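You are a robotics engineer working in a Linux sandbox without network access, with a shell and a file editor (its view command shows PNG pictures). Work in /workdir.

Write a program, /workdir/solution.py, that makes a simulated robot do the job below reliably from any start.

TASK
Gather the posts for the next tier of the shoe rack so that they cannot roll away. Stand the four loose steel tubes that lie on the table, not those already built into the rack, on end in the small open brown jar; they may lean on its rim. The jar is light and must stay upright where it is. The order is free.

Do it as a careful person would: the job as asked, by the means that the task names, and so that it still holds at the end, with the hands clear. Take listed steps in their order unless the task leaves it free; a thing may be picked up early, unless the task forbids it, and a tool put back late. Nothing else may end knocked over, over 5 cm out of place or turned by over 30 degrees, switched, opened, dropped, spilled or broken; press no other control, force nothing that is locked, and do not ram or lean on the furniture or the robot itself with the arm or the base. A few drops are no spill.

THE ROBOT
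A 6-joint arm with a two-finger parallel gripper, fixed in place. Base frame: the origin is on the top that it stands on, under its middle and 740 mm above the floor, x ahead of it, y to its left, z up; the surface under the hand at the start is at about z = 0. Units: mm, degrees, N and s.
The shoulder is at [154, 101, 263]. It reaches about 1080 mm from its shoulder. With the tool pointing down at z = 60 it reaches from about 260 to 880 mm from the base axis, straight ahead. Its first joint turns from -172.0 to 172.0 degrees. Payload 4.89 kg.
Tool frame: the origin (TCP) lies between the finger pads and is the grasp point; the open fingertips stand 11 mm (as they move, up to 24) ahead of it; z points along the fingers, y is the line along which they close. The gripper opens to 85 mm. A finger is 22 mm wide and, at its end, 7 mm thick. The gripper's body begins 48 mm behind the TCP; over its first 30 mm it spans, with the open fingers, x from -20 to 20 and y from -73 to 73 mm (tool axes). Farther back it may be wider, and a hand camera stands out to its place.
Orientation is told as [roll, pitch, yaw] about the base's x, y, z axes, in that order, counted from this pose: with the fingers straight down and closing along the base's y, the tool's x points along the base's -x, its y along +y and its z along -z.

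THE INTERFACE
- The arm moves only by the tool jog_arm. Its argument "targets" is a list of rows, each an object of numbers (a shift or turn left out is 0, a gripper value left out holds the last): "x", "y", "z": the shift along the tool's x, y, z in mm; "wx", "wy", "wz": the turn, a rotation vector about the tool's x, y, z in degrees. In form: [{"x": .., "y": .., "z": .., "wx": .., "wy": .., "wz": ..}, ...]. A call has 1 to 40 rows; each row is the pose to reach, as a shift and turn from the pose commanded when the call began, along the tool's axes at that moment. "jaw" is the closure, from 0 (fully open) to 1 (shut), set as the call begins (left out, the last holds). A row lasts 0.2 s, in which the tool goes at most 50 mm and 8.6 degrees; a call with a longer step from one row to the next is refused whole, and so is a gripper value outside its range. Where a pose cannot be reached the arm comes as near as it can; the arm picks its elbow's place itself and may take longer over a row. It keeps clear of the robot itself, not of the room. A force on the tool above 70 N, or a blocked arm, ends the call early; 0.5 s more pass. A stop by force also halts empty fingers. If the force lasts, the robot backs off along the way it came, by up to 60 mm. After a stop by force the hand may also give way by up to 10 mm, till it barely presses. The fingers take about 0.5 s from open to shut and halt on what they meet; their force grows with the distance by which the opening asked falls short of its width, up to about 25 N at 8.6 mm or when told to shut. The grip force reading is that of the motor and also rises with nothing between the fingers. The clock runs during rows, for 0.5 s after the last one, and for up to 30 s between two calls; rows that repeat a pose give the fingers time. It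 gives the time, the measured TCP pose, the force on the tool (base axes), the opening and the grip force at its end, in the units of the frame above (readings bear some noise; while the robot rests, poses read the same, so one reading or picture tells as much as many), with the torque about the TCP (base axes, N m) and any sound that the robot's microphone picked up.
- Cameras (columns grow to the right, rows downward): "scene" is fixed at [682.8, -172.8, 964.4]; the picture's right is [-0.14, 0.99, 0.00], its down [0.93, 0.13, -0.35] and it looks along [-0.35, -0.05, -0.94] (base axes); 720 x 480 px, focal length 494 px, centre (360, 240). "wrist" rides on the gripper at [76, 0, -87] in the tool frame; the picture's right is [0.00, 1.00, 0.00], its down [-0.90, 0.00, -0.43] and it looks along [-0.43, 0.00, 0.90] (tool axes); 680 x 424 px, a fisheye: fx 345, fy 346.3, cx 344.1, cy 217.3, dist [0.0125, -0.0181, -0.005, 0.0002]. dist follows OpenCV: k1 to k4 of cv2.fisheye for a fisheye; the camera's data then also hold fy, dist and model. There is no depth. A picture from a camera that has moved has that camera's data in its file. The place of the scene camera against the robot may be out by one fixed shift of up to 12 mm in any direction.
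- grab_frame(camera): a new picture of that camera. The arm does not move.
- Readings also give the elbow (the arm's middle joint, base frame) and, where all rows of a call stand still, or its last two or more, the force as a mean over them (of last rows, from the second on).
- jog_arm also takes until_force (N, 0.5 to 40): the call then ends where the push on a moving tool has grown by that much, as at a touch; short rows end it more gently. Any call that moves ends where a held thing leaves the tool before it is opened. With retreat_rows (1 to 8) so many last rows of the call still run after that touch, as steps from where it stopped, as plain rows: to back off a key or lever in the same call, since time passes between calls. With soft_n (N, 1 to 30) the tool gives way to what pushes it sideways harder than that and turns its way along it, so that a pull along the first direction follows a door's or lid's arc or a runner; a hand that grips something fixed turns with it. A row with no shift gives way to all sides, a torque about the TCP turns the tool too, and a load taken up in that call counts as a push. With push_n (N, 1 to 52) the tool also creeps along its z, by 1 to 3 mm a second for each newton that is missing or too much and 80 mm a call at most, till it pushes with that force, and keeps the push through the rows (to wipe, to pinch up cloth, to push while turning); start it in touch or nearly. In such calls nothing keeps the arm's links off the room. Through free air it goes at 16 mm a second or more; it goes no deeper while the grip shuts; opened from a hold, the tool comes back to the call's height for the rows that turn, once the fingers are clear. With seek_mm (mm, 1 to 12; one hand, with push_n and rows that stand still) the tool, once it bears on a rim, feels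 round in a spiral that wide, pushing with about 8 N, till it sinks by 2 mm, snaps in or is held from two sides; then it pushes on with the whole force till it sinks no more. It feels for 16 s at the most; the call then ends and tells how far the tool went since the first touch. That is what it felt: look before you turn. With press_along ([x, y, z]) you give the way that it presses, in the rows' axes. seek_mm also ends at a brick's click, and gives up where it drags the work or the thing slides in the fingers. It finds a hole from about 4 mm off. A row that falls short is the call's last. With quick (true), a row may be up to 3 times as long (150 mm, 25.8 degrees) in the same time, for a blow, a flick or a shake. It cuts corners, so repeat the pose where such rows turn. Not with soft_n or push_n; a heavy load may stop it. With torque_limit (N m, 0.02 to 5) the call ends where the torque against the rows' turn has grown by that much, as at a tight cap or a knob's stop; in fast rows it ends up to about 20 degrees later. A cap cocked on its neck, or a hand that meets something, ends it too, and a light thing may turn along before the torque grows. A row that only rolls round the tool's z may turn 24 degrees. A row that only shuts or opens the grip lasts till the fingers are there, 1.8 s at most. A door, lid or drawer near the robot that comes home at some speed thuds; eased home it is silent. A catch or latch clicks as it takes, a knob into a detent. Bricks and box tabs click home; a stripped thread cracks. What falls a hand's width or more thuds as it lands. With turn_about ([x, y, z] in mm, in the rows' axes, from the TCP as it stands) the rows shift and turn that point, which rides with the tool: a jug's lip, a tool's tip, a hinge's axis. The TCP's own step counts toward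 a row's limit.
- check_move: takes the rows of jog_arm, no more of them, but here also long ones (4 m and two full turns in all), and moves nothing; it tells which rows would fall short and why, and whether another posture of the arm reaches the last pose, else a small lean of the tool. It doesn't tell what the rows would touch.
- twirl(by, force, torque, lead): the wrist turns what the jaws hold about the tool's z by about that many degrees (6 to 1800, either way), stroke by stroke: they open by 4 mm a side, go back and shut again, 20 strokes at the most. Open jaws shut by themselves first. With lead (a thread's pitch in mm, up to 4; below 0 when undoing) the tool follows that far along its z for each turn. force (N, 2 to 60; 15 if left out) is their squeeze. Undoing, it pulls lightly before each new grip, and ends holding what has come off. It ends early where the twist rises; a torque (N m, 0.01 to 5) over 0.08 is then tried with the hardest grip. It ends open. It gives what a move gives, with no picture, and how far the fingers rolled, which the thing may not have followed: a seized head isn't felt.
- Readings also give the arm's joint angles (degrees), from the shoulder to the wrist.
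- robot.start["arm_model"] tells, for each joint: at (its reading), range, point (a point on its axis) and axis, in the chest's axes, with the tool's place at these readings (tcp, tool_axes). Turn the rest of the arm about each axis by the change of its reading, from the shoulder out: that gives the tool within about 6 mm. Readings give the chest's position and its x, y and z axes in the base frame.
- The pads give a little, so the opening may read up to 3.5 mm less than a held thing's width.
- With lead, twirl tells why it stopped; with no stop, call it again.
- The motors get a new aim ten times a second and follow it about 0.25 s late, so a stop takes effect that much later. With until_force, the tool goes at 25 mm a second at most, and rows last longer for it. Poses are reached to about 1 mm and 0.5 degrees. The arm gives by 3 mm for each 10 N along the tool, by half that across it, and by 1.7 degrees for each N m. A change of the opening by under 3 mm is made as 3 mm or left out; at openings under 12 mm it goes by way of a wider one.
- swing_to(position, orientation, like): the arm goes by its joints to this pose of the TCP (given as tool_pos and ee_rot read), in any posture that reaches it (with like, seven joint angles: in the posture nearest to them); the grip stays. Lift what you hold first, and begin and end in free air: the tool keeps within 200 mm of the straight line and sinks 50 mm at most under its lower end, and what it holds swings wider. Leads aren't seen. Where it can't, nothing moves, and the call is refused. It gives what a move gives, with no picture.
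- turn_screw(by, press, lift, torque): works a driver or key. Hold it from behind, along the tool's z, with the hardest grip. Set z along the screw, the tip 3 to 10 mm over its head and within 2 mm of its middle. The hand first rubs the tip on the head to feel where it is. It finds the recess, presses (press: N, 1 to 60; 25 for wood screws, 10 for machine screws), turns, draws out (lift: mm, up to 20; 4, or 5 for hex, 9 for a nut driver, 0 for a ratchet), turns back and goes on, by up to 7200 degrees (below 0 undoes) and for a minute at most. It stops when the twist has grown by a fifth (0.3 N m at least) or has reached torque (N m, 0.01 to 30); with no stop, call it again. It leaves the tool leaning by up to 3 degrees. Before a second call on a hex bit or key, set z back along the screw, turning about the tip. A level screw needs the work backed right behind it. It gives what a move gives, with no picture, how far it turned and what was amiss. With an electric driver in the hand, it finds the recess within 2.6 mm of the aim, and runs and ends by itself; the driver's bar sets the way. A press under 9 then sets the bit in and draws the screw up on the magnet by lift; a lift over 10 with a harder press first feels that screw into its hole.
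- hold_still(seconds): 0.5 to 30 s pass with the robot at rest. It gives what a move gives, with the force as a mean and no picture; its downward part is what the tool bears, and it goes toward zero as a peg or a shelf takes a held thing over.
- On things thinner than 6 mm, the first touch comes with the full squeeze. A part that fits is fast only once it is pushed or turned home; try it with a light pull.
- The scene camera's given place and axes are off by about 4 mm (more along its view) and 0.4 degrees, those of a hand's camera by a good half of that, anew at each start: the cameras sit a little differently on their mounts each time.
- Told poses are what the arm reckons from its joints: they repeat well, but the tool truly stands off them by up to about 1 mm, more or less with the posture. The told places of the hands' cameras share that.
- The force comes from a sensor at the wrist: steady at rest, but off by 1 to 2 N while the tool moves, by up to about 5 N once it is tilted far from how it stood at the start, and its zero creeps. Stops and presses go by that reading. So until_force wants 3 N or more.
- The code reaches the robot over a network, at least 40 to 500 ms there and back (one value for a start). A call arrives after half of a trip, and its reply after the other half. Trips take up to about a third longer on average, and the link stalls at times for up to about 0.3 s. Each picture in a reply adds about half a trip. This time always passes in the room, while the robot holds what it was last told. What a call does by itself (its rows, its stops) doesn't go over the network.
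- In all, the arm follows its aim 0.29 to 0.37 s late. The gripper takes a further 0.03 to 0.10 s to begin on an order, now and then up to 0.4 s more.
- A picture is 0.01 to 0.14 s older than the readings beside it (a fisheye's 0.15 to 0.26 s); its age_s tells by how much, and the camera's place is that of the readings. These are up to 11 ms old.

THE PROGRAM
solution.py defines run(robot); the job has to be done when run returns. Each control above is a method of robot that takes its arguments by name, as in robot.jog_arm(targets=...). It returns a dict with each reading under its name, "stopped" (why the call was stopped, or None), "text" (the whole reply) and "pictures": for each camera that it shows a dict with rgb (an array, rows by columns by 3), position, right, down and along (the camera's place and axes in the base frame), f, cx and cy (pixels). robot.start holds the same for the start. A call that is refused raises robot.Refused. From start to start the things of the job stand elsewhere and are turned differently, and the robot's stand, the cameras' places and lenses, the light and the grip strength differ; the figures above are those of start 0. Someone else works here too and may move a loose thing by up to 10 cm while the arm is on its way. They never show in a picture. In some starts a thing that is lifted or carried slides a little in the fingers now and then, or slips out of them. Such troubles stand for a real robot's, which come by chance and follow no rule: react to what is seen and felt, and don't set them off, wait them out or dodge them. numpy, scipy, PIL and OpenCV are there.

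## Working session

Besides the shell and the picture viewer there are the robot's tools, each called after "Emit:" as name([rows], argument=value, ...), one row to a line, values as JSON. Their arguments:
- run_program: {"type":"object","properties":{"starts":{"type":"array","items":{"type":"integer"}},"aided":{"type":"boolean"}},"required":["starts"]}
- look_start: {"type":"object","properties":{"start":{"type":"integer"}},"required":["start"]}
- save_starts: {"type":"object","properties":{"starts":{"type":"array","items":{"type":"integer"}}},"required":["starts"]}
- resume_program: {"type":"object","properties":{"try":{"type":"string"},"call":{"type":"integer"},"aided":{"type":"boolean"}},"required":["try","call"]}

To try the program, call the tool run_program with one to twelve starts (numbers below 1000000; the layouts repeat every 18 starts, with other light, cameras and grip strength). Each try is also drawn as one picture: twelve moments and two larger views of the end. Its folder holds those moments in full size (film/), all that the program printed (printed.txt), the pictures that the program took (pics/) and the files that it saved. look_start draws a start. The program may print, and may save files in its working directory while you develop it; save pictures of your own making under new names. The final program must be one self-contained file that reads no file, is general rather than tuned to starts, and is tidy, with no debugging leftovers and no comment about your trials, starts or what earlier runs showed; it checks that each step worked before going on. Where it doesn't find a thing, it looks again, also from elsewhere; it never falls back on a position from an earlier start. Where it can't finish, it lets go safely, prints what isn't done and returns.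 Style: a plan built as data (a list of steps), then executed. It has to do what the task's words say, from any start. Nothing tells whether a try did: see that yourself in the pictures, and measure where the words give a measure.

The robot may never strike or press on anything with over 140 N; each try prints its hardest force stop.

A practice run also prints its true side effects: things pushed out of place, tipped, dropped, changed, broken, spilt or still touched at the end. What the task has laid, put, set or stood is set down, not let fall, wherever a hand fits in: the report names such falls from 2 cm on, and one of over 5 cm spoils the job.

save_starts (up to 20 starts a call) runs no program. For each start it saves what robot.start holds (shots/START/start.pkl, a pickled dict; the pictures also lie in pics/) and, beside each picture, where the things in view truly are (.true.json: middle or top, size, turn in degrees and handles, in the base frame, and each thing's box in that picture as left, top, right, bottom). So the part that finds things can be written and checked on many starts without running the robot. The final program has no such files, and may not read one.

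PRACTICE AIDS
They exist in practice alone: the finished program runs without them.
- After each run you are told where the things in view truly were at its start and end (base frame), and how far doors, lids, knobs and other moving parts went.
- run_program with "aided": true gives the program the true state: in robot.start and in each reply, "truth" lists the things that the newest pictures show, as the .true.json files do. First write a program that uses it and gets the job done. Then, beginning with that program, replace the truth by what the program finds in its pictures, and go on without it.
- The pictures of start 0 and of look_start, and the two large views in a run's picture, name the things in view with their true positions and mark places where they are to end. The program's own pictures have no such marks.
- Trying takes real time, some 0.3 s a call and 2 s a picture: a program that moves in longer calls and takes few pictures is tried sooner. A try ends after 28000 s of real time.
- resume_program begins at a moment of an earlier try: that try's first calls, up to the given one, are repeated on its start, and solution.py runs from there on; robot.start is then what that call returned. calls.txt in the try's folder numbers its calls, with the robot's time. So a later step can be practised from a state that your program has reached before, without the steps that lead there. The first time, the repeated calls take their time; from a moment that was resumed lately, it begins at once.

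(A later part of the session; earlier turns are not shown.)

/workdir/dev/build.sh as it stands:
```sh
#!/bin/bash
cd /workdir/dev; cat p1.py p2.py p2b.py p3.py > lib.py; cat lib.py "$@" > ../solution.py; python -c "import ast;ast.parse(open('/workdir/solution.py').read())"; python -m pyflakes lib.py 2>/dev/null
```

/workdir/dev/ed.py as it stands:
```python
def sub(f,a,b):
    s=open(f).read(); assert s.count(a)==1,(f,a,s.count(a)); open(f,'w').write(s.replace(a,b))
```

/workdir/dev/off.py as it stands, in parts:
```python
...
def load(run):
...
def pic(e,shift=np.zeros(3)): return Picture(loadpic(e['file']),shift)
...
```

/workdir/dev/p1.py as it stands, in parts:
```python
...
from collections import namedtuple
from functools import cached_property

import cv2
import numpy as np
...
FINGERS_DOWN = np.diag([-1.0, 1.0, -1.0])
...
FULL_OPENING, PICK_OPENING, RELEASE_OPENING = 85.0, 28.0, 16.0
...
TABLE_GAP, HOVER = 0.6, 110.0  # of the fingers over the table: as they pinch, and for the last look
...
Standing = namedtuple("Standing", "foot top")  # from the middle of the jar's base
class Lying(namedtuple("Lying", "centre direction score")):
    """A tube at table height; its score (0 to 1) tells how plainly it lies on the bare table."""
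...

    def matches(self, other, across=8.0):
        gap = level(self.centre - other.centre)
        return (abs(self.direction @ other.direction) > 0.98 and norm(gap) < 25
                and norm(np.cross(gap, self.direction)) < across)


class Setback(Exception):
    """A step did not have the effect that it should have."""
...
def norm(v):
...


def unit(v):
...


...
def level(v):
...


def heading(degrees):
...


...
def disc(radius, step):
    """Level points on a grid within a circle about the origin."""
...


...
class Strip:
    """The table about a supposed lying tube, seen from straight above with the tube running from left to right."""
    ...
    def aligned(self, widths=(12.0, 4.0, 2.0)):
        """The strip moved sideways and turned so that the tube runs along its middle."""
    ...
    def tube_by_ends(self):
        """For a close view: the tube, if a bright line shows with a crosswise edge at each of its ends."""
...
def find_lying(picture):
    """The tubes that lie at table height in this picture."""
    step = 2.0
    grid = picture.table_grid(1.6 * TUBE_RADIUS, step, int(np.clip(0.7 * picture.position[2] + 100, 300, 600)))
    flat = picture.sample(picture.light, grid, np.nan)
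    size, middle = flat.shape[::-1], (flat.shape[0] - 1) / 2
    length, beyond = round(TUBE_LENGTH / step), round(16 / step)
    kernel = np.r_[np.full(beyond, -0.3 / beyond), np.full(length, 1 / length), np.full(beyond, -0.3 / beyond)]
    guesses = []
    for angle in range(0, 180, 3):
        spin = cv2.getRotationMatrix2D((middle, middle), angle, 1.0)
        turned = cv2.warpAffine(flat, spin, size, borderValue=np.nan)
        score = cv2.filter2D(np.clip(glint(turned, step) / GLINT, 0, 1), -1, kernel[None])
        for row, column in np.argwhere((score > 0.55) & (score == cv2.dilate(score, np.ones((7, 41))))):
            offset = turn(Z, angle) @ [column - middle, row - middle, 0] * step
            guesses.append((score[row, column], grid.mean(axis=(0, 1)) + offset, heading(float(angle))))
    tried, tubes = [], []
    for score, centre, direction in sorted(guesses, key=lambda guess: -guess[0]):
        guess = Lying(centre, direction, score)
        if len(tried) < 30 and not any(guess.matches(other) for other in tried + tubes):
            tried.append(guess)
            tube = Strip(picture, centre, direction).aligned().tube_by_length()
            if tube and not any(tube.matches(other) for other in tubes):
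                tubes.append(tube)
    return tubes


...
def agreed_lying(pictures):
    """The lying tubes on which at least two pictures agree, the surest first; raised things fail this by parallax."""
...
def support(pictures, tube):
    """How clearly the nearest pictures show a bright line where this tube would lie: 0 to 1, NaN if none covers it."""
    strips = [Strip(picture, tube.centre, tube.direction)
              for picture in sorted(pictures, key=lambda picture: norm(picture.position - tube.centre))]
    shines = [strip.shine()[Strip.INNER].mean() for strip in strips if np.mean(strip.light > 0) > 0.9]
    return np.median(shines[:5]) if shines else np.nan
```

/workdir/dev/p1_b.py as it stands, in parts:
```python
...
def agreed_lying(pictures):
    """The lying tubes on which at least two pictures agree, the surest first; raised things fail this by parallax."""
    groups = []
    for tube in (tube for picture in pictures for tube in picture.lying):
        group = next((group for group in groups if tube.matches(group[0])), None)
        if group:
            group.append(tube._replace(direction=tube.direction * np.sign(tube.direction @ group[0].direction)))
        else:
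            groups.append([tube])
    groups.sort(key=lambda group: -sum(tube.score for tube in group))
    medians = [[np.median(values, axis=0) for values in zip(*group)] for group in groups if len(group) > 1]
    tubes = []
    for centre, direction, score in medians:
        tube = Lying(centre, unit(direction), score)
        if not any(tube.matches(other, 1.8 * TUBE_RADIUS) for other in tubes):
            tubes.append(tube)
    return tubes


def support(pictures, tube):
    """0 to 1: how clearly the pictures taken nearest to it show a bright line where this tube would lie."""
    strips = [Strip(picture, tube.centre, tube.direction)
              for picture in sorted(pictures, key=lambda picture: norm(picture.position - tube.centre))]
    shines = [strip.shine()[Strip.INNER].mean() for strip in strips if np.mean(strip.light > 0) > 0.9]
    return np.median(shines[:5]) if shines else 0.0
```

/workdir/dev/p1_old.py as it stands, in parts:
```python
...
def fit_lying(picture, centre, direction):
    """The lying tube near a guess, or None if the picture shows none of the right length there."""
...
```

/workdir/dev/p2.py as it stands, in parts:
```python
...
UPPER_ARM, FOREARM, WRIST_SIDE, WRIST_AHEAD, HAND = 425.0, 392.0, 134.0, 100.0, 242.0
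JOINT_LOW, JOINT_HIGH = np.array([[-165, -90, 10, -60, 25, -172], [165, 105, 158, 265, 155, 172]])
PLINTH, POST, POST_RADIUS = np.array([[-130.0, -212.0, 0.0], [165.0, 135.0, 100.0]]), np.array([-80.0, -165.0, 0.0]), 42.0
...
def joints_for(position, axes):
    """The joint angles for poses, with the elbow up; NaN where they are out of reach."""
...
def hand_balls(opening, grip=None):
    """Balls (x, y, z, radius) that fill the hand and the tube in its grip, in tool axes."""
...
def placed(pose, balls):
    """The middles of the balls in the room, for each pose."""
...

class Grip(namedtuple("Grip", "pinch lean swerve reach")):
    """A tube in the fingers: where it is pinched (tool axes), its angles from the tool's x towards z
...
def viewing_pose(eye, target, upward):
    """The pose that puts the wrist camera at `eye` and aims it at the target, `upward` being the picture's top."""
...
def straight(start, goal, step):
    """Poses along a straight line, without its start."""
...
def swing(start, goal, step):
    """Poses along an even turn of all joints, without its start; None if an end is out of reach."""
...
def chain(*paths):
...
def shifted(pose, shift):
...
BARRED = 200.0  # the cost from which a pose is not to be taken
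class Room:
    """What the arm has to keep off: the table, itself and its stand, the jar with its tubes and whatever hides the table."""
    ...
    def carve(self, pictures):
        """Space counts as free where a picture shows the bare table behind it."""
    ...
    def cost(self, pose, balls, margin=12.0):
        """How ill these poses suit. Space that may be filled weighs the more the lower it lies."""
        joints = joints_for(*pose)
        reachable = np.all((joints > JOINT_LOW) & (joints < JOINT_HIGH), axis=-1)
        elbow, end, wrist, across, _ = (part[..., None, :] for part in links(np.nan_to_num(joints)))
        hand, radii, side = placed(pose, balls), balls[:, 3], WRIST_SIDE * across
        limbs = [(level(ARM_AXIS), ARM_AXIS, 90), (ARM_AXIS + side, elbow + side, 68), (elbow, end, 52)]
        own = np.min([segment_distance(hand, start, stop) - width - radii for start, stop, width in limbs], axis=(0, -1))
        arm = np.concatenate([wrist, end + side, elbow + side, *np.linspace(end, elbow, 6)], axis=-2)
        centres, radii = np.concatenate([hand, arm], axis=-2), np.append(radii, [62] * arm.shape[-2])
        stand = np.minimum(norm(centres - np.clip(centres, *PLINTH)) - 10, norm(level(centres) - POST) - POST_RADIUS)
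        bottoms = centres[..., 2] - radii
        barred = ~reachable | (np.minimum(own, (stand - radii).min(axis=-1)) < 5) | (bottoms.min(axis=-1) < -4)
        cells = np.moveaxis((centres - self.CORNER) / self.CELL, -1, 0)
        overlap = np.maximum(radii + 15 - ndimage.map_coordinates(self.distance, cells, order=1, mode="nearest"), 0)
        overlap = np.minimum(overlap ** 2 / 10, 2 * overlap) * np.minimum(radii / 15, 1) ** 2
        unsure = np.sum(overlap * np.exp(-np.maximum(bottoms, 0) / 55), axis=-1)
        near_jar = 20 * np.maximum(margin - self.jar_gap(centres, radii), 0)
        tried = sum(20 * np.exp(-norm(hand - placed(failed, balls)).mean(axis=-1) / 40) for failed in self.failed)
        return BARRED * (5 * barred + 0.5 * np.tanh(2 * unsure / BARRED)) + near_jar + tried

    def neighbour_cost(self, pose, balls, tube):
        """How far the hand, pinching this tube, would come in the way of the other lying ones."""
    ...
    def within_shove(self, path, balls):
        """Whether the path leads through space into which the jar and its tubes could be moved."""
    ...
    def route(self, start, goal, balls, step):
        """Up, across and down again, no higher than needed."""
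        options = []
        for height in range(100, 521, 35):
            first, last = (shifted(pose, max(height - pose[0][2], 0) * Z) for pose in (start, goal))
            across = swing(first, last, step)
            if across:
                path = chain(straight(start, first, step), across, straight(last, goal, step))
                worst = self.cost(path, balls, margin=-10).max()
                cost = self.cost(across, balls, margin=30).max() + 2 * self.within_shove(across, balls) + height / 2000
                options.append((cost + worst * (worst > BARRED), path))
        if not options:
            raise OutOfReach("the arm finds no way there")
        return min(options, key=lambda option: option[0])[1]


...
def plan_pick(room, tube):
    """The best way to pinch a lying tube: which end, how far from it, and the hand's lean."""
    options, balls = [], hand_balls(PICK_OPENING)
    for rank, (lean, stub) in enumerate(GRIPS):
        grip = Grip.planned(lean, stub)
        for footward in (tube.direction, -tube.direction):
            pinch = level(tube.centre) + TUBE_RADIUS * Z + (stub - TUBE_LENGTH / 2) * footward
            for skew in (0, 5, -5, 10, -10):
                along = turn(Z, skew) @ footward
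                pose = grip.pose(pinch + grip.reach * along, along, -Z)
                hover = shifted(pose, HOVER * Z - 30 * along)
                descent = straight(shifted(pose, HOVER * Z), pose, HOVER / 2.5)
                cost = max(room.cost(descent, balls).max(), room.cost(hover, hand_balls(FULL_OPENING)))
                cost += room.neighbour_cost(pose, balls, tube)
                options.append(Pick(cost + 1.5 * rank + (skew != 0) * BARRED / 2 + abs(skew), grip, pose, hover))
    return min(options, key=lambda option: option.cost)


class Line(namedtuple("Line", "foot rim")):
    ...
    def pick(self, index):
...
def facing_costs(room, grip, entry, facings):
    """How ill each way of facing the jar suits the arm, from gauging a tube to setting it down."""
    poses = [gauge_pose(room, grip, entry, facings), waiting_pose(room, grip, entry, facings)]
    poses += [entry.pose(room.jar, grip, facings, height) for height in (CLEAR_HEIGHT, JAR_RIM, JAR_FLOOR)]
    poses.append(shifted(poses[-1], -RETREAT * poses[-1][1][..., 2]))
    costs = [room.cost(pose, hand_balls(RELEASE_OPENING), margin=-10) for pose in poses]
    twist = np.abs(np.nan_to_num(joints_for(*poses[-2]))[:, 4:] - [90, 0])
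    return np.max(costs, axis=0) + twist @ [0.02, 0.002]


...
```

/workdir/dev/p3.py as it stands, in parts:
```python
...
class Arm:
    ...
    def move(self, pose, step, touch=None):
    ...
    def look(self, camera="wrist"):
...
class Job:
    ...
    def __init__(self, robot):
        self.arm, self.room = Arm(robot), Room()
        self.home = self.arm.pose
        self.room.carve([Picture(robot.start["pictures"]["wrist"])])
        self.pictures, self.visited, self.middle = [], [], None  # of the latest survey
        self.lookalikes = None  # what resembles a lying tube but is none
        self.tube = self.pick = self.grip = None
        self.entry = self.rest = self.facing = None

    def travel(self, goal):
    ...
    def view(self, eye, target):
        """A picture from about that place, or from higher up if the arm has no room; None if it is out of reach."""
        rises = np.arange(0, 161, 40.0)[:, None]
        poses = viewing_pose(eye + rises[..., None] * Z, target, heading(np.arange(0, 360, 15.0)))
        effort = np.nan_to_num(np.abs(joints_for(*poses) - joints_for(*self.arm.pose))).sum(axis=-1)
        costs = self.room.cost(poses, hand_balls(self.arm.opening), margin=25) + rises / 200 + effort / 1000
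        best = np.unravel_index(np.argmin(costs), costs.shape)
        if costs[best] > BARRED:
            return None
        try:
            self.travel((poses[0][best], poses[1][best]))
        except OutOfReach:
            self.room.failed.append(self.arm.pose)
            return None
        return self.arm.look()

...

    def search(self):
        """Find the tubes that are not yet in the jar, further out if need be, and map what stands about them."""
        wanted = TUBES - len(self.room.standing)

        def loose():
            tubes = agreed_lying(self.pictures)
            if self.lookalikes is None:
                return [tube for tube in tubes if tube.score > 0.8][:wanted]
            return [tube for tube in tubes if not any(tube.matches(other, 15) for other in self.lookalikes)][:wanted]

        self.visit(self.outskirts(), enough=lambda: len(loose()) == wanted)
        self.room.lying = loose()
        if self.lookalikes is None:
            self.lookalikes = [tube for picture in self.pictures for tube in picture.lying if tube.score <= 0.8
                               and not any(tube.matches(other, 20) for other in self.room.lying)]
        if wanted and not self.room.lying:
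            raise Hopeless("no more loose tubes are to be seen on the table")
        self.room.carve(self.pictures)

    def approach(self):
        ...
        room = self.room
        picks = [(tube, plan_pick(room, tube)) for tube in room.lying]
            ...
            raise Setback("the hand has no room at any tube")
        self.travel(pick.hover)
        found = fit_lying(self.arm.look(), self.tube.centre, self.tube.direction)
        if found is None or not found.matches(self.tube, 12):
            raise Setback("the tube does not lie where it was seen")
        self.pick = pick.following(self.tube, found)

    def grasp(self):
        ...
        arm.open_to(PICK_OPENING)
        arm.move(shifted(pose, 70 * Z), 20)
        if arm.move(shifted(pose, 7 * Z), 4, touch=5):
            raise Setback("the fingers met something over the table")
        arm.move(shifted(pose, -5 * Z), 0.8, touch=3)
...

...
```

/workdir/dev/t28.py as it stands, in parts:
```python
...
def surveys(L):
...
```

```bash
cd /workdir/dev; python - <<'E'
from ed import sub
sub('p1.py','''    tubes = []
    for centres, directions, scores in (zip(*group) for group in groups if len(group) > 1):
        tube = Lying(np.median(centres, axis=0), unit(np.median(directions, axis=0)), sorted(scores)[-2])
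''','''    medians = [[np.median(values, axis=0) for values in zip(*group)] for group in groups if len(group) > 1]
    tubes = []
    for centre, direction, score in medians:
        tube = Lying(centre, unit(direction), score)
''')
sub('p1.py','''    """How clearly the nearest pictures show a bright line where this tube would lie: 0 to 1, NaN if none covers it."""''','''    """0 to 1: how clearly the pictures taken nearest to it show a bright line where this tube would lie."""''')
sub('p1.py','return np.median(shines[:5]) if shines else np.nan','return np.median(shines[:5]) if shines else 0.0')
# --- p2
sub('p2.py','''        reachable = np.all((joints > JOINT_LOW) & (joints < JOINT_HIGH), axis=-1)
''','''        leeway = np.nan_to_num(np.minimum(joints - JOINT_LOW, JOINT_HIGH - joints)).min(axis=-1)
''')
sub('p2.py','barred = ~reachable | (','barred = (leeway <= 0) | (')
sub('p2.py','''        tried = sum(20 * np.exp(-norm(hand - placed(failed, balls)).mean(axis=-1) / 40) for failed in self.failed)
        return BARRED * (5 * barred + 0.5 * np.tanh(2 * unsure / BARRED)) + near_jar + tried
''','''        return BARRED * (5 * barred + 0.5 * np.tanh(2 * unsure / BARRED)) + near_jar + 2 * np.clip(15 - leeway, 0, 15)

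    def retry_cost(self, pose, balls):
        """How much these poses resemble those in which a step has failed."""
        likeness = [np.exp(-norm(placed(pose, balls) - placed(other, balls)).mean(axis=-1) / 40) for other in self.failed]
        return np.minimum(20 * sum(likeness), BARRED / 4)
''')
sub('p2.py','''        """Up, across and down again, no higher than needed."""
        options = []
        for height in range(100, 521, 35):
            first, last = (shifted(pose, max(height - pose[0][2], 0) * Z) for pose in (start, goal))
            across = swing(first, last, step)
            if across:
                path = chain(straight(start, first, step), across, straight(last, goal, step))
                worst = self.cost(path, balls, margin=-10).max()
                cost = self.cost(across, balls, margin=30).max() + 2 * self.within_shove(across, balls) + height / 2000
                options.append((cost + worst * (worst > BARRED), path))
        if not options:
''','''        """Up, across and down again, no higher than needed, and further out from the base if the arm needs that."""
        options = []
        for outward, height in product((0, 120), range(100, 521, 35)):
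            first, last = (shifted(pose, max(height - pose[0][2], 0) * Z + outward * unit(level(pose[0])))
                           for pose in (start, goal))
            across = swing(first, last, step)
            if across:
                path = chain(straight(start, first, step), across, straight(last, goal, step))
                barred = self.cost(path, balls, margin=-10) > BARRED
                cost = self.cost(across, balls, margin=30).max() + 2 * self.within_shove(across, balls) + height / 2000
                if not np.any(barred[1:] > barred[:-1]):
                    options.append((cost + outward + BARRED * barred.sum(), path))
        if not options:
''')
sub('p2.py','''cost += room.neighbour_cost(pose, balls, tube)''','''cost += room.neighbour_cost(pose, balls, tube) + room.retry_cost(pose, balls)''')
sub('p2.py','''    costs = [room.cost(pose, hand_balls(RELEASE_OPENING), margin=-10) for pose in poses]
''','''    balls = hand_balls(RELEASE_OPENING)
    costs = [room.cost(pose, balls, margin=-10) + room.retry_cost(pose, balls) for pose in poses]
''')
sub('p1.py','from functools import cached_property\n','from functools import cached_property\nfrom itertools import product\n')
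E
```

```text
(no output)
```

```bash
cd /workdir/dev; python - <<'E'
from ed import sub
sub('p2.py','''            if across:
                path = chain(straight(start, first, step), across, straight(last, goal, step))
                barred = self.cost(path, balls, margin=-10) > BARRED
                cost = self.cost(across, balls, margin=30).max() + 2 * self.within_shove(across, balls) + height / 2000
                if not np.any(barred[1:] > barred[:-1]):
                    options.append((cost + outward + BARRED * barred.sum(), path))
''','''            if across is None:
                continue
            path = chain(straight(start, first, step), across, straight(last, goal, step))
            costs = self.cost(path, balls, margin=-10)
            barred = costs > BARRED
            if np.any(barred[1:] > barred[:-1]):  # barred poses may be left, but not entered
                continue
            cost = self.cost(across, balls, margin=30).max() + 2 * self.within_shove(across, balls) + height / 2000
            detour = 20 + costs[~barred].max(initial=0) if outward else 0
            options.append((cost + detour + BARRED * barred.sum(), path))
''')
sub('p2.py','''                descent = straight(shifted(pose, HOVER * Z), pose, HOVER / 2.5)
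''','''                descent = straight(shifted(pose, 2.5 * HOVER * Z), pose, HOVER / 2.5)
''')
sub('p3.py','''        self.lookalikes = None  # what resembles a lying tube but is none
''','''        self.first_pictures, self.first_tubes = [], []  # of the first search
''')
sub('p3.py','''        costs = self.room.cost(poses, hand_balls(self.arm.opening), margin=25) + rises / 200 + effort / 1000
''','''        balls = hand_balls(self.arm.opening)
        costs = self.room.cost(poses, balls, margin=25) + self.room.retry_cost(poses, balls) + rises / 200 + effort / 1000
''')
sub('p3.py','''        except OutOfReach:
            self.room.failed.append(self.arm.pose)
''','''        except OutOfReach:
            self.room.failed.append((poses[0][best], poses[1][best]))
''')
sub('p3.py','''    def search(self):
''','''    def is_loose(self, tube):
        """Whether it plainly lies on the bare table, is known as a loose tube or has newly turned up near those."""
        if tube.score > 0.9 or any(tube.matches(other) for other in self.first_tubes):
            return True
        return (any(norm(tube.centre - other.centre) < 250 for other in self.first_tubes)
                and support(self.pictures, tube) > max(0.5, 2.5 * support(self.first_pictures, tube)))

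    def search(self):
''')
sub('p3.py','''            tubes = agreed_lying(self.pictures)
            if self.lookalikes is None:
                return [tube for tube in tubes if tube.score > 0.8][:wanted]
            return [tube for tube in tubes if not any(tube.matches(other, 15) for other in self.lookalikes)][:wanted]
''','''            return [tube for tube in agreed_lying(self.pictures) if self.is_loose(tube)][:wanted]
''')
sub('p3.py','''        if self.lookalikes is None:
            self.lookalikes = [tube for picture in self.pictures for tube in picture.lying if tube.score <= 0.8
                               and not any(tube.matches(other, 20) for other in self.room.lying)]
''','''        if not self.first_tubes:
            self.first_pictures, self.first_tubes = self.pictures, self.room.lying
''')
sub('p3.py','''        self.travel(pick.hover)
        found = fit_lying(self.arm.look(), self.tube.centre, self.tube.direction)
        if found is None or not found.matches(self.tube, 12):
''','''        self.travel(shifted(pick.hover, HOVER * Z))
        if self.arm.move(pick.hover, 5, touch=5):
            raise Setback("the hand met something over the tube")
        found = Strip(self.arm.look(), self.tube.centre, self.tube.direction).aligned().tube_by_ends()
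        if found is None or not found.matches(self.tube, 12, 35):
''')
sub('p1.py','''    def matches(self, other, across=8.0):
        gap = level(self.centre - other.centre)
        return (abs(self.direction @ other.direction) > 0.98 and norm(gap) < 25
''','''    def matches(self, other, across=8.0, along=25.0):
        gap = level(self.centre - other.centre)
        return (abs(self.direction @ other.direction) > 0.98 and norm(gap) < along
''')
sub('p3.py','''        arm.move(shifted(pose, 70 * Z), 20)
        if arm.move(shifted(pose, 7 * Z), 4, touch=5):
''','''        if arm.move(shifted(pose, 70 * Z), 5, touch=5) or arm.move(shifted(pose, 7 * Z), 4, touch=5):
''')
E
./build.sh; cat > t35.py <<'E'
from off import *
from multiprocessing import Pool
from t28 import surveys
def work(run):
    cv2.setNumThreads(1)
    L=load(run); s=surveys(L)[0]; nxt=next(e for e in L if e['step']=='approach')
    room=Room(); room.jar=nxt['jar']; room.lying=[Lying(*t) for t in nxt['lying']]; room.carve([pic(e,nxt['shift']) for i,e in s])
    out=[]; H=[]; T=[]
    for a,b in zip(L,L[1:]):
        if norm(a['pose'][0]-b['pose'][0])<5 or b['step'] in('gauge','insert'): continue
        room.standing=[Standing(*t) for t in b['standing']]; room.jar=b['jar'] if b['jar'] is not None else nxt['jar']
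        start,goal,g=a['pose'],b['pose'],None
        if b['step']=='carry':
            if a['step']!='approach': continue
            g=Grip(*b['grip']); start=shifted(start,-70*Z)
        if a['step']=='insert': start=shifted(start,-50*start[1][:,2]+60*Z)
        if b['step']=='approach': goal=shifted(goal,HOVER*Z)
        t0=time.time()
        try:
            p=room.route(start,goal,hand_balls(b['opening'],g),26 if g else 42); T.append(time.time()-t0)
            if g: H.append(int(p[0][:,2].max()))
            if norm(level(p[0][0]-start[0]))>1 and norm(level(p[0][0]-start[0]))>.99*abs(p[0][0]-start[0])@[0,0,1]>0.001 and 0: pass
        except OutOfReach: out.append((b['step'],round(b['time']),joints_for(*start).astype(int).tolist(),joints_for(*goal).astype(int).tolist(),int(room.cost(goal,hand_balls(b['opening'],g),-10))))
    return run,H,'%.2f'%np.mean(T),out
if __name__=='__main__':
    runs=[os.path.basename(d) for d in sorted(glob.glob('/workdir/runs/01[35]_*'))]
    for r in Pool(2).map(work,runs,1): print(*r)
E
time python t35.py
```

```text
013_start112 [298, 319, 306, 300] 0.08 []
013_start113 [298, 319, 310, 415] 0.08 []
013_start114 [287, 380, 380, 422] 0.08 []
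013_start115 [299, 318, 306, 307] 0.08 []
013_start116 [288, 320, 306, 300] 0.08 []
013_start117 [298, 290, 306, 319] 0.07 []
013_start118 [297, 300, 310, 321] 0.09 []
013_start119 [318, 299, 310, 310] 0.07 []
013_start120 [298, 300, 306, 320] 0.08 []
013_start121 [298, 300, 300, 300] 0.08 []
013_start122 [298, 290, 450, 345] 0.08 []
013_start123 [380, 306, 306, 307] 0.08 []
015_start130 [310, 306, 299, 345] 0.07 [('survey', 209, [-42, 31, 113, 142, 135, -86], [-40, -5, 95, 98, 134, -11], 0), ('survey', 420, [-122, -48, 136, 67, 61, 52], [-44, 48, 36, 53, 99, -28], 0), ('survey', 494, [-29, 23, 125, 142, 134, -80], [-42, -14, 133, 141, 123, 63], 0), ('survey', 746, [-126, -48, 135, 65, 63, 48], [-114, -34, 121, 63, 68, 38], 1000)]
015_start131 [318, 306, 301, 290] 0.07 [('survey', 652, [-19, 39, 53, 91, 108, -125], [44, -17, 107, 91, 120, -119], 1000)]
015_start132 [288, 304, 305, 290] 0.07 []
015_start133 [287, 318, 304, 306] 0.07 [('survey', 1450, [-32, 30, 114, 143, 134, -88], [-34, -5, 122, 131, 127, 52], 0)]
015_start135 [305, 305, 307] 0.06 [('survey', 851, [14, -35, 142, 130, 65, 141], [61, 59, 17, 61, 113, -72], 15), ('survey', 1109, [-21, 20, 82, 62, 74, -2], [54, -15, 111, 80, 81, 41], 1000), ('search', 1474, [-8, 34, 64, 64, 57, 63], [120, 61, 9, 76, 95, 149], 1030), ('approach', 1484, [120, 61, 9, 76, 95, 149], [83, -9223372036854775808, -9223372036854775808, -9223372036854775808, 123, -41], 1030)]
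015_start137 [298, 310] 0.07 [('survey', 783, [88, -4, 114, 96, 120, -55], [53, -16, 119, 87, 105, -34], 1000)]/workdir/dev/t35.py:23: RuntimeWarning: invalid value encountered in cast
  except OutOfReach: out.append((b['step'],round(b['time']),joints_for(*start).astype(int).tolist(),joints_for(*goal).astype(int).tolist(),int(room.cost(goal,hand_balls(b['opening'],g),-10))))

real	1m21.308s
user	2m29.962s
sys	0m1.686s
```

```bash
cd /workdir/dev; python - <<'E'
from off import *
J={}
for d in sorted(glob.glob('/workdir/runs/01[1345]_*')):
    for e in pickle.load(open(d+'/log.pkl','rb')): J.setdefault(e['step'],[]).append(joints_for(*e['pose']))
for k,v in J.items(): print(k,np.nanmin(v,0).astype(int),np.nanmax(v,0).astype(int),np.nanpercentile(np.array(v)[:,1],[1,5]))
E
python - <<'E'
from ed import sub
sub('p2.py','product((0, 120), ','product((0, 120, 240), ')
sub('p2.py','[[-165, -90, 10,','[[-165, -40, 10,')
E
./build.sh; cat > t36.py <<'E'
from off import *
room=Room(); room.distance=np.full(Room.SHAPE,500.); balls=hand_balls(85); rng=np.random.default_rng(0)
homes=[(np.array([465.,-190,330]),FINGERS_DOWN),(np.array([500.,130,330]),FINGERS_DOWN),(np.array([300.,560,330]),FINGERS_DOWN)]
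n=bad=reach=0
for place in [p for p in disc(900,90) if norm(p)>250]:
    poses=viewing_pose(place+440*Z,0.7*place+0.3*level(homes[rng.integers(3)][0]),heading(np.arange(0,360,15.)))
    c=room.cost(poses,balls,25)+rng.uniform(0,1,24); b=np.argmin(c)
    if c[b]>BARRED: continue
    P=(poses[0][b],poses[1][b]); ok=[]
    for h in homes:
        try: room.route(P,h,balls,42); ok.append(1)
        except OutOfReach: ok.append(0)
    n+=1
    if 0<sum(ok)<3: print(place[:2],joints_for(*P).astype(int),ok)
    bad+=sum(ok)==0
print(n,bad)
E
python t36.py | tail -30
```

```text
survey [-126  -64   13   29   45 -171] [113  63 152 149 142 170] [-48.9 -26.6]
count [-101  -40   60   55   45 -169] [ 58  44 154 189 135 171] [-33.  -21.7]
approach [ -79    0   16   59   44 -150] [ 84  75 156 206 135  97] [1.5 7.3]
carry [ -65  -57   21   24   39 -170] [ 77  64 153 218 152 170] [-53.9 -10.5]
gauge [ -65  -17   33   36   36 -170] [ 71  64 157 237 153 170] [-16.6  -1. ]
inspect [-101  -40   66   61   43 -162] [ 46  40 156 191 129 171] [-39.7 -31. ]
insert [ -65    3   79   74   35 -165] [ 54  46 151 238 141 168] [ 4.7 11.4]
search [ -59  -56    9   40   56 -140] [121  61 135 121 124 149] [-51.6 -38.5]
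[-360. -720.] [-137   51   25   52   70  128] [0, 0, 1]
[-180. -720.] [-127   52   24   37   75   96] [0, 1, 1]
[-270. -630.] [-138   50   35   36   69   60] [0, 0, 1]
[-450. -540.] [-132   55   23   36  120  -87] [0, 1, 1]
[-360. -540.] [-146   53   31   31   70   30] [0, 0, 1]
[-540. -450.] [-144   52   23   46  103  -98] [0, 0, 1]
[-450. -450.] [-138   49   38   36  120  -64] [0, 0, 1]
249 17
```

```bash
cd /workdir/dev; ./build.sh log.py inj.py
```

```text
(no output)
```

Emit:
run_program(starts=[132,137,135,140,134,136])

```text
start 132: the program ran to its end; ended at 1011 s after 441 calls; force stops 0; side effects: none; picture: runs/017_start132/film.png
truly, at the start (base frame, mm): loose steel tube middle [510.0, -369.0, 5.0], turned 180.0 degrees; brown jar middle [530.0, 49.0, 40.0], turned 139.0 degrees; loose steel tube middle [450.0, -369.0, 5.0], turned 180.0 degrees; loose steel tube middle [390.0, -369.0, 5.0], turned 180.0 degrees; loose steel tube middle [300.0, -179.0, 5.0], turned 180.0 degrees; flask cup middle [35.0, -258.0, 232.0], turned -160.0 degrees; vacuum flask middle [35.0, -258.0, 118.0], turned -160.0 degrees; mate cup middle [133.0, -258.0, 49.0], turned 180.0 degrees
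truly, at the end (base frame, mm): loose steel tube middle [539.0, 61.0, 82.0], turned 19.0 degrees; brown jar middle [531.0, 49.0, 40.0], turned 141.0 degrees; loose steel tube middle [520.0, 58.0, 79.0], turned 33.0 degrees; loose steel tube middle [532.0, 54.0, 82.0], turned 174.0 degrees; loose steel tube middle [529.0, 63.0, 82.0], turned -12.0 degrees
truly, parts that move: carton lid turns from 0 (shut) to 170 (open) degrees: -0 at the start, -0 to -0 on the way, -0 at the end; drill chuck turns from 0 (shut) to 360 (open) degrees: -0 at the start, -0 to -0 on the way, -0 at the end; clutch ring turns from -80 (shut) to 80 (open) degrees: -0 at the start, -0 to -0 on the way, -0 at the end; drill trigger slides from 0 (shut) to 7 (open) mm: -0 at the start, -0 to -0 on the way, -0 at the end; battery catch turns from 0 (shut) to 14 (open) degrees: -0 at the start, -0 to -0 on the way, -0 at the end
7p st0 300,-180 450,-371 390,-369 510,-369
JAR belief [-5.  80.4  0. ]
c57 g25/110 X carry t=95 Setback: the jar does not stand where it was seen.
7p st0 301,-179 392,-369 453,-367 512,-368
c72 g25/110 >27/112 gap14.0 z1.8 j2 [10]
MISS [29.1 -0.3 -0. ]
 X grasp t=315 Setback: the fingers did not close on a tube.
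9p st1 511,-367 451,-367 391,-368
c82 g35/116 >37/117 gap4.9 z3.0 j1 [12, 12]
DROP at [ 457.7 -108.7  258.3] foot [ 465.8 -134.1  132.3]
c2 g45/118 X carry t=539 Setback: injected drop.
9p st2 477,-14 392,-368
c2 g35/116 >36/116 gap3.8 z3.4 j1 [11, 21, 11]
SLIDE -15
c50 g45/131 >46/147 gap2.4 z3.9 j1 [20, 11, 10, 11]
 X withdraw t=814 Setback: the arm finds no way there.
 X search t=1011 Giving up: no more loose tubes are to be seen on the table.
Not done: 1 of 4 tubes are not known to stand in the jar.

start 137: the program ran to its end; ended at 757 s after 312 calls; force stops 0; side effects: none; picture: runs/017_start137/film.png
truly, at the start (base frame, mm): loose steel tube middle [390.0, 319.0, 5.0], turned 0.0 degrees; brown jar middle [542.0, 123.0, 40.0], turned 158.0 degrees; loose steel tube middle [450.0, 319.0, 5.0], turned 0.0 degrees; loose steel tube middle [510.0, 319.0, 5.0], turned 0.0 degrees; loose steel tube middle [600.0, 129.0, 5.0], turned 0.0 degrees; rack shelf middle [24.0, 436.0, 110.0], turned -74.0 degrees; inner tier steel tube middle [-115.0, 606.0, 211.0], turned -74.0 degrees; inner tier steel tube middle [-2.0, 217.0, 211.0], turned -74.0 degrees; panel sleeve middle [-119.0, 605.0, 211.0], turned -74.0 degrees; panel sleeve middle [-6.0, 216.0, 211.0], turned -74.0 degrees; rack shelf middle [257.0, 609.0, 23.0], turned 0.0 degrees; flat side panel middle [289.0, 326.0, 1.0], its own corners [[227.0, 222.0, 1.0], [338.0, 215.0, 1.0], [351.0, 430.0, 0.0], [240.0, 437.0, 0.0]], 100% lying open; inner tier side panel middle [-119.0, 605.0, 110.0], its own corners [[-65.0, 620.0, 18.0], [-173.0, 589.0, 18.0], [-173.0, 589.0, 202.0], [-65.0, 620.0, 202.0]], 5% lying open; inner tier side panel middle [-6.0, 216.0, 110.0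], its own corners [[-60.0, 200.0, 18.0], [48.0, 232.0, 18.0], [48.0, 232.0, 202.0], [-60.0, 200.0, 202.0]], 5% lying open; rack shelf middle [-141.0, 388.0, 110.0], turned -74.0 degrees; flat side panel middle [281.0, 265.0, 0.0], its own corners [[223.0, 158.0, 0.0], [335.0, 157.0, 0.0], [339.0, 371.0, 0.0], [227.0, 373.0, 0.0]], 100% lying open
truly, at the end (base frame, mm): loose steel tube middle [541.0, 119.0, 82.0], turned 169.0 degrees; brown jar middle [542.0, 123.0, 40.0], turned 158.0 degrees; loose steel tube middle [530.0, 115.0, 82.0], turned -172.0 degrees; loose steel tube middle [548.0, 110.0, 82.0], turned 110.0 degrees; loose steel tube middle [538.0, 109.0, 82.0], turned 9.0 degrees; rack shelf middle [24.0, 436.0, 110.0], turned -74.0 degrees; inner tier steel tube middle [-115.0, 606.0, 211.0], turned -74.0 degrees; inner tier steel tube middle [-2.0, 217.0, 211.0], turned -74.0 degrees; panel sleeve middle [-119.0, 605.0, 211.0], turned -74.0 degrees; panel sleeve middle [-6.0, 216.0, 211.0], turned -74.0 degrees; rack shelf middle [257.0, 609.0, 23.0], turned 0.0 degrees; flat side panel middle [289.0, 326.0, 1.0], its own corners [[227.0, 222.0, 1.0], [338.0, 215.0, 1.0], [351.0, 430.0, 0.0], [240.0, 437.0, 0.0]], 100% lying open; inner tier side panel middle [-119.0, 605.0, 110.0], its own corners [[-65.0, 620.0, 18.0], [-173.0, 589.0, 18.0], [-173.0, 589.0, 202.0], [-65.0, 620.0, 202.0]], 5% lying open; inner tier side panel middle [-6.0, 216.0, 110.0], its own corners [[-60.0, 200.0, 18.0], [48.0, 232.0, 18.0], [48.0, 232.0, 202.0], [-60.0, 200.0, 202.0]], 5% lying open; rack shelf middle [-141.0, 388.0, 110.0], turned -74.0 degrees; flat side panel middle [281.0, 265.0, 0.0], its own corners [[223.0, 158.0, 0.0], [335.0, 157.0, 0.0], [339.0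, 371.0, 0.0], [227.0, 373.0, 0.0]], 100% lying open
truly, parts that move: carton lid turns from 0 (shut) to 170 (open) degrees: -0 at the start, -0 to -0 on the way, -0 at the end; drill chuck turns from 0 (shut) to 360 (open) degrees: -0 at the start, -0 to -0 on the way, -0 at the end; clutch ring turns from -80 (shut) to 80 (open) degrees: -0 at the start, -0 to -0 on the way, -0 at the end; drill trigger slides from 0 (shut) to 7 (open) mm: -0 at the start, -0 to -0 on the way, -0 at the end; battery catch turns from 0 (shut) to 14 (open) degrees: -0 at the start, -0 to -0 on the way, -0 at the end; gear switch slides from 0 (shut) to 10 (open) mm: 0 at the start, 0 to 0 on the way, 0 at the end
15p st0 447,318 387,319 507,319 598,130
JAR belief [70.1 42.4  0. ]
c11 g45/131 >45/130 gap14.0 z3.7 j0 [11]
MISS [14.5 -0.1  0. ]
 X grasp t=234 Setback: the fingers met something over the table.
8p st1 388,320 448,319 508,321
c42 g45/131 >45/131 gap5.7 z3.0 j3 [10, 11]
DROP at [445.9 272.8 198.9] foot [442.4 398.2 169.7]
c3 g45/118 X carry t=460 Setback: injected drop.
9p st2 391,319 445,283
c1 g45/118 >45/118 gap5.5 z3.8 j1 [12, 11, 12]
SLIDE -2
c76 g45/131 >45/132 gap3.5 z3.5 j1 [11, 16, 13, 13]
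Done: 4 tubes stand in the jar.

start 135: the program ran to its end; ended at 714 s after 294 calls; force stops 0; side effects: none; picture: runs/017_start135/film.png
truly, at the start (base frame, mm): loose steel tube middle [156.0, 678.0, 5.0], turned 45.0 degrees; brown jar middle [311.0, 317.0, 40.0], turned 142.0 degrees; loose steel tube middle [199.0, 720.0, 5.0], turned 45.0 degrees; loose steel tube middle [241.0, 763.0, 5.0], turned 45.0 degrees; loose steel tube middle [439.0, 692.0, 5.0], turned 45.0 degrees; flat side panel middle [118.0, 563.0, 0.0], its own corners [[152.0, 447.0, 0.0], [232.0, 524.0, 0.0], [83.0, 679.0, 0.0], [3.0, 601.0, 0.0]], 100% lying open; inner tier steel tube middle [-49.0, 329.0, 211.0], turned -29.0 degrees; flat side panel middle [80.0, 612.0, 1.0], its own corners [[109.0, 494.0, 1.0], [193.0, 568.0, 1.0], [51.0, 729.0, 0.0], [-33.0, 655.0, 0.0]], 100% lying open; inner tier side panel middle [-51.0, 325.0, 110.0], its own corners [[-78.0, 276.0, 18.0], [-24.0, 374.0, 18.0], [-24.0, 374.0, 202.0], [-78.0, 276.0, 202.0]], 5% lying open; phone middle [334.0, 825.0, 50.0], turned 5.0 degrees; inner tier steel tube middle [-49.0, 329.0, 8.0], turned -29.0 degrees; panel sleeve middle [-51.0, 325.0, 8.0], turned -29.0 degrees
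truly, at the end (base frame, mm): loose steel tube middle [326.0, 315.0, 83.0], turned -163.0 degrees; brown jar middle [311.0, 317.0, 40.0], turned 142.0 degrees; loose steel tube middle [322.0, 325.0, 81.0], turned 77.0 degrees; loose steel tube middle [313.0, 322.0, 81.0], turned 69.0 degrees; loose steel tube middle [320.0, 306.0, 81.0], turned 47.0 degrees; inner tier steel tube middle [-49.0, 329.0, 211.0], turned -29.0 degrees; flat side panel middle [118.0, 563.0, 0.0], its own corners [[152.0, 447.0, 0.0], [232.0, 524.0, 0.0], [83.0, 679.0, 0.0], [3.0, 601.0, 0.0]], 100% lying open; flat side panel middle [80.0, 612.0, 1.0], its own corners [[109.0, 494.0, 1.0], [193.0, 568.0, 1.0], [51.0, 729.0, 0.0], [-33.0, 655.0, 0.0]], 100% lying open; inner tier side panel middle [-51.0, 325.0, 110.0], its own corners [[-78.0, 276.0, 18.0], [-24.0, 374.0, 18.0], [-24.0, 374.0, 202.0], [-78.0, 276.0, 202.0]], 5% lying open; phone middle [334.0, 825.0, 50.0], turned 5.0 degrees; inner tier steel tube middle [-49.0, 329.0, 8.0], turned -29.0 degrees; panel sleeve middle [-51.0, 325.0, 8.0], turned -29.0 degrees
truly, parts that move: carton lid turns from 0 (shut) to 170 (open) degrees: -0 at the start, -0 to -0 on the way, -0 at the end
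7p st0 153,676 195,718 238,761 434,692
JAR belief [41.5 58.6  0. ]
c83 g35/116 >36/116 gap14.0 z4.1 j1 [8]
MISS [-9.4 -9.3 -0. ]
 X grasp t=192 Setback: the fingers did not close on a tube.
7p st1 194,720 237,763 434,693
c20 g35/116 >40/114 gap6.2 z3.9 j1 [9, 16]
DROP at [186.7 610.2 349.5] foot [100.4 681.7 286.1]
c0 g45/118 X carry t=414 Setback: injected drop.
7p st2 225,579 242,761
c7 g35/116 >35/116 gap4.6 z2.7 j1 [16, 9, 12]
SLIDE -18
c79 g45/131 >46/148 gap0.8 z2.8 j2 [16, 17, 15, 15]
Done: 4 tubes stand in the jar.

start 140: the program ran to its end; ended at 1054 s after 444 calls; force stops 0; side effects: none; picture: runs/017_start140/film.png
truly, at the start (base frame, mm): loose steel tube middle [156.0, 678.0, 5.0], turned 45.0 degrees; brown jar middle [298.0, 360.0, 40.0], turned 56.0 degrees; loose steel tube middle [199.0, 720.0, 5.0], turned 45.0 degrees; loose steel tube middle [241.0, 763.0, 5.0], turned 45.0 degrees; loose steel tube middle [439.0, 692.0, 5.0], turned 45.0 degrees; inner tier steel tube middle [-49.0, 329.0, 211.0], turned -29.0 degrees; panel sleeve middle [-51.0, 325.0, 211.0], turned -29.0 degrees; inner tier side panel middle [-51.0, 325.0, 110.0], its own corners [[-78.0, 276.0, 18.0], [-24.0, 374.0, 18.0], [-24.0, 374.0, 202.0], [-78.0, 276.0, 202.0]], 5% lying open; rack shelf middle [-185.0, 502.0, 110.0], turned -29.0 degrees; middle tier steel tube middle [-132.0, 178.0, 211.0], turned -29.0 degrees; panel sleeve middle [-134.0, 175.0, 211.0], turned -29.0 degrees; rack shelf middle [-268.0, 351.0, 110.0], turned -29.0 degrees; inner tier steel tube middle [-49.0, 329.0, 8.0], turned -29.0 degrees; panel sleeve middle [-51.0, 325.0, 8.0], turned -29.0 degrees; flat side panel middle [118.0, 563.0, 0.0], its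 own corners [[152.0, 447.0, 0.0], [232.0, 524.0, 0.0], [83.0, 679.0, 0.0], [3.0, 601.0, 0.0]], 100% lying open; flat side panel middle [80.0, 612.0, 1.0], its own corners [[109.0, 494.0, 1.0], [193.0, 568.0, 1.0], [51.0, 729.0, 0.0], [-33.0, 655.0, 0.0]], 100% lying open
truly, at the end (base frame, mm): loose steel tube middle [306.0, 347.0, 82.0], turned 12.0 degrees; brown jar middle [298.0, 359.0, 40.0], turned 57.0 degrees; loose steel tube middle [301.0, 356.0, 82.0], turned -61.0 degrees; loose steel tube middle [311.0, 357.0, 79.0], turned 67.0 degrees; loose steel tube middle [297.0, 344.0, 83.0], turned 67.0 degrees; inner tier steel tube middle [-49.0, 329.0, 211.0], turned -29.0 degrees; panel sleeve middle [-51.0, 325.0, 211.0], turned -29.0 degrees; inner tier side panel middle [-51.0, 326.0, 110.0], its own corners [[-78.0, 277.0, 18.0], [-24.0, 375.0, 18.0], [-24.0, 375.0, 202.0], [-78.0, 277.0, 202.0]], 5% lying open; rack shelf middle [-185.0, 502.0, 110.0], turned -29.0 degrees; middle tier steel tube middle [-132.0, 178.0, 211.0], turned -29.0 degrees; panel sleeve middle [-134.0, 175.0, 211.0], turned -29.0 degrees; rack shelf middle [-268.0, 351.0, 110.0], turned -29.0 degrees; inner tier steel tube middle [-49.0, 329.0, 8.0], turned -29.0 degrees; panel sleeve middle [-51.0, 326.0, 8.0], turned -29.0 degrees; flat side panel middle [116.0, 562.0, 0.0], its own corners [[148.0, 445.0, 0.0], [230.0, 520.0, 0.0], [85.0, 679.0, 0.0], [2.0, 603.0, 0.0]], 100% lying open; flat side panel middle [80.0, 611.0, 1.0], its own corners [[108.0, 493.0, 1.0], [192.0, 566.0, 1.0], [52.0, 729.0, 0.0], [-33.0, 656.0, 0.0]], 100% lying open
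truly, parts that move: carton lid turns from 0 (shut) to 170 (open) degrees: -0 at the start, -0 to -0 on the way, -0 at the end; drill chuck turns from 0 (shut) to 360 (open) degrees: -0 at the start, -0 to -0 on the way, -0 at the end; clutch ring turns from -80 (shut) to 80 (open) degrees: -0 at the start, -0 to -0 on the way, -0 at the end; gear switch slides from 0 (shut) to 10 (open) mm: 0 at the start, 0 to 0 on the way, 0 at the end; drill trigger slides from 0 (shut) to 7 (open) mm: -0 at the start, -0 to -0 on the way, -0 at the end
8p st0 157,677 200,719 242,761 439,692
JAR belief [-42.3  71.    0. ]
c90 g45/131 >45/132 gap14.0 z3.6 j0 [8]
MISS [12.1 12.2  0. ]
 X grasp t=182 Setback: the fingers met something over the table.
7p st1 199,719 241,762 438,690
c19 g35/116 >36/116 gap6.8 z3.6 j1 [9, 12]
DROP at [240.9 514.3 353.2] foot [218.2 530.  227.4]
c1 g45/118 X carry t=405 Setback: injected drop.
18p st2 242,763 257,484
 X approach t=548 Setback: the tube does not lie where it was seen.
8p st2 241,762 -276,623
c49 g45/131 >45/130 gap5.0 z4.0 j1 [10, 11, 21]
 X approach t=727 Setback: the hand met something over the tube.
7p st3 283,455
SLIDE -18
c25 g25/110 X gauge t=842 Setback: the tube does not sit in the fingers as it should.
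8p st3 285,455
c53 g25/110 >23/110 gap1.2 z7.1 j1 [14, 10, 9, 21]
Done: 4 tubes stand in the jar.

start 134: the program ran to its end; ended at 892 s after 340 calls; force stops 0; side effects: none; picture: runs/017_start134/film.png
truly, at the start (base frame, mm): loose steel tube middle [501.0, 21.0, 5.0], turned -45.0 degrees; brown jar middle [437.0, -383.0, 40.0], turned -14.0 degrees; loose steel tube middle [544.0, -22.0, 5.0], turned -45.0 degrees; loose steel tube middle [586.0, -64.0, 5.0], turned -45.0 degrees; loose steel tube middle [516.0, -262.0, 5.0], turned -45.0 degrees; phone middle [648.0, -157.0, 50.0], turned -84.0 degrees; carton lid middle [757.0, -145.0, 55.0], turned to -0.0 degrees (shut 0.0, open 170.0); drill chuck middle [984.0, 88.0, 180.0], turned to -0.0 degrees (shut 0.0, open 360.0); green carton middle [757.0, -145.0, 27.0], turned -84.0 degrees; clutch ring middle [1007.0, 109.0, 180.0], turned to -0.0 degrees (shut -80.0, open 80.0); flat side panel middle [435.0, 97.0, 1.0], its own corners [[317.0, 68.0, 1.0], [391.0, -16.0, 1.0], [552.0, 126.0, 0.0], [478.0, 210.0, 0.0]], 100% lying open; blue tub middle [887.0, 7.0, 37.0], turned -45.0 degrees; clear plastic bag middle [936.0, -44.0, 73.0], its own corners [[806.0, 33.0, 64.0], [905.0, -216.0, 60.0], [1087.0, -160.0, 92.0], [968.0, 141.0, 60.0]], 90% lying open
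truly, at the end (base frame, mm): loose steel tube middle [434.0, -384.0, 81.0], turned 93.0 degrees; brown jar middle [437.0, -383.0, 40.0], turned -14.0 degrees; loose steel tube middle [425.0, -375.0, 83.0], turned 13.0 degrees; loose steel tube middle [431.0, -394.0, 78.0], turned -90.0 degrees; loose steel tube middle [423.0, -386.0, 82.0], turned 117.0 degrees; phone middle [648.0, -157.0, 50.0], turned -84.0 degrees; carton lid middle [757.0, -145.0, 55.0], turned to -0.0 degrees (shut 0.0, open 170.0); drill chuck middle [984.0, 88.0, 180.0], turned to -0.0 degrees (shut 0.0, open 360.0); green carton middle [757.0, -145.0, 27.0], turned -84.0 degrees; clutch ring middle [1007.0, 109.0, 180.0], turned to -0.0 degrees (shut -80.0, open 80.0); flat side panel middle [435.0, 97.0, 1.0], its own corners [[317.0, 68.0, 1.0], [391.0, -16.0, 1.0], [552.0, 126.0, 0.0], [478.0, 210.0, 0.0]], 100% lying open; blue tub middle [887.0, 7.0, 37.0], turned -45.0 degrees; clear plastic bag middle [936.0, -44.0, 73.0], its own corners [[806.0, 33.0, 64.0], [905.0, -216.0, 60.0], [1087.0, -160.0, 92.0], [968.0, 141.0, 60.0]], 90% lying open; instruction leaflet middle [871.0, -169.0, 54.0], its own corners [[806.0, -55.0, 64.0], [829.0, -294.0, 66.0], [938.0, -282.0, 61.0], [913.0, -45.0, 39.0]], 100% lying open
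truly, parts that move: carton lid turns from 0 (shut) to 170 (open) degrees: -0 at the start, -0 to -0 on the way, -0 at the end; drill chuck turns from 0 (shut) to 360 (open) degrees: -0 at the start, -0 to -0 on the way, -0 at the end; clutch ring turns from -80 (shut) to 80 (open) degrees: -0 at the start, -0 to -0 on the way, -0 at the end; gear switch slides from 0 (shut) to 10 (open) mm: 0 at the start, 0 to 0 on the way, 0 at the end; drill trigger slides from 0 (shut) to 7 (open) mm: -0 at the start, -0 to -0 on the way, -0 at the end
7p st0 585,-64 499,20 513,-262 542,-21
JAR belief [ -9.6 -57.3   0. ]
c45 g25/110 X carry t=104 Setback: the jar does not stand where it was seen.
9p st0 500,18 514,-262 585,-66 542,-23
c58 g25/110 >24/108 gap14.0 z4.3 j3 [10]
MISS [-12.8  13.   -0. ]
 X grasp t=342 Setback: the fingers met something over the table.
10p st1 542,-23 587,-67 499,19
c13 g45/118 >46/116 gap5.3 z2.8 j2 [10, 23]
DROP at [ 551.8 -284.8  270.5] foot [ 570.7 -257.   152.5]
c8 g35/116 X carry t=587 Setback: injected drop.
6p st2 442,-324 501,21
c1 g45/118 >45/118 gap3.8 z3.9 j2 [11, 9, 24]
SLIDE -2
c100 g45/118 >44/120 gap-0.1 z4.4 j2 [11, 10, 17, 24]
Done: 4 tubes stand in the jar.

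start 136: the program ran to its end; ended at 671 s after 286 calls; force stops 0; side effects: none; picture: runs/017_start136/film.png
truly, at the start (base frame, mm): loose steel tube middle [537.0, -15.0, 5.0], turned -45.0 degrees; brown jar middle [282.0, -213.0, 40.0], turned 46.0 degrees; loose steel tube middle [579.0, -57.0, 5.0], turned -45.0 degrees; loose steel tube middle [622.0, -99.0, 5.0], turned -45.0 degrees; loose steel tube middle [551.0, -297.0, 5.0], turned -45.0 degrees
truly, at the end (base frame, mm): loose steel tube middle [276.0, -225.0, 82.0], turned 111.0 degrees; brown jar middle [282.0, -213.0, 40.0], turned 46.0 degrees; loose steel tube middle [270.0, -206.0, 82.0], turned 67.0 degrees; loose steel tube middle [280.0, -214.0, 82.0], turned 107.0 degrees; loose steel tube middle [268.0, -217.0, 83.0], turned -89.0 degrees
truly, parts that move: carton lid turns from 0 (shut) to 170 (open) degrees: -0 at the start, -0 to -0 on the way, -0 at the end; drill chuck turns from 0 (shut) to 360 (open) degrees: -0 at the start, -0 to -0 on the way, -0 at the end; clutch ring turns from -80 (shut) to 80 (open) degrees: -0 at the start, -0 to -0 on the way, -0 at the end
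6p st0 537,-14 552,-297 580,-57 622,-99
JAR belief [-19.6  47.1   0. ]
c4 g35/116 >36/114 gap14.0 z3.7 j1 [9]
MISS [ 20.1 -20.2   0. ]
 X grasp t=176 Setback: the fingers did not close on a tube.
8p st1 578,-56 536,-12 620,-99
c89 g25/110 >25/110 gap6.0 z4.9 j0 [9, 9]
DROP at [ 464.6 -124.7  255.3] foot [413.7 -81.8 152.3]
c4 g35/116 X carry t=392 Setback: injected drop.
8p st2 480,-219 621,-98
c0 g45/118 >46/116 gap5.2 z4.1 j1 [13, 11, 10]
SLIDE -4
c34 g45/131 >48/136 gap3.2 z3.9 j1 [11, 10, 10, 12]
Done: 4 tubes stand in the jar.
```

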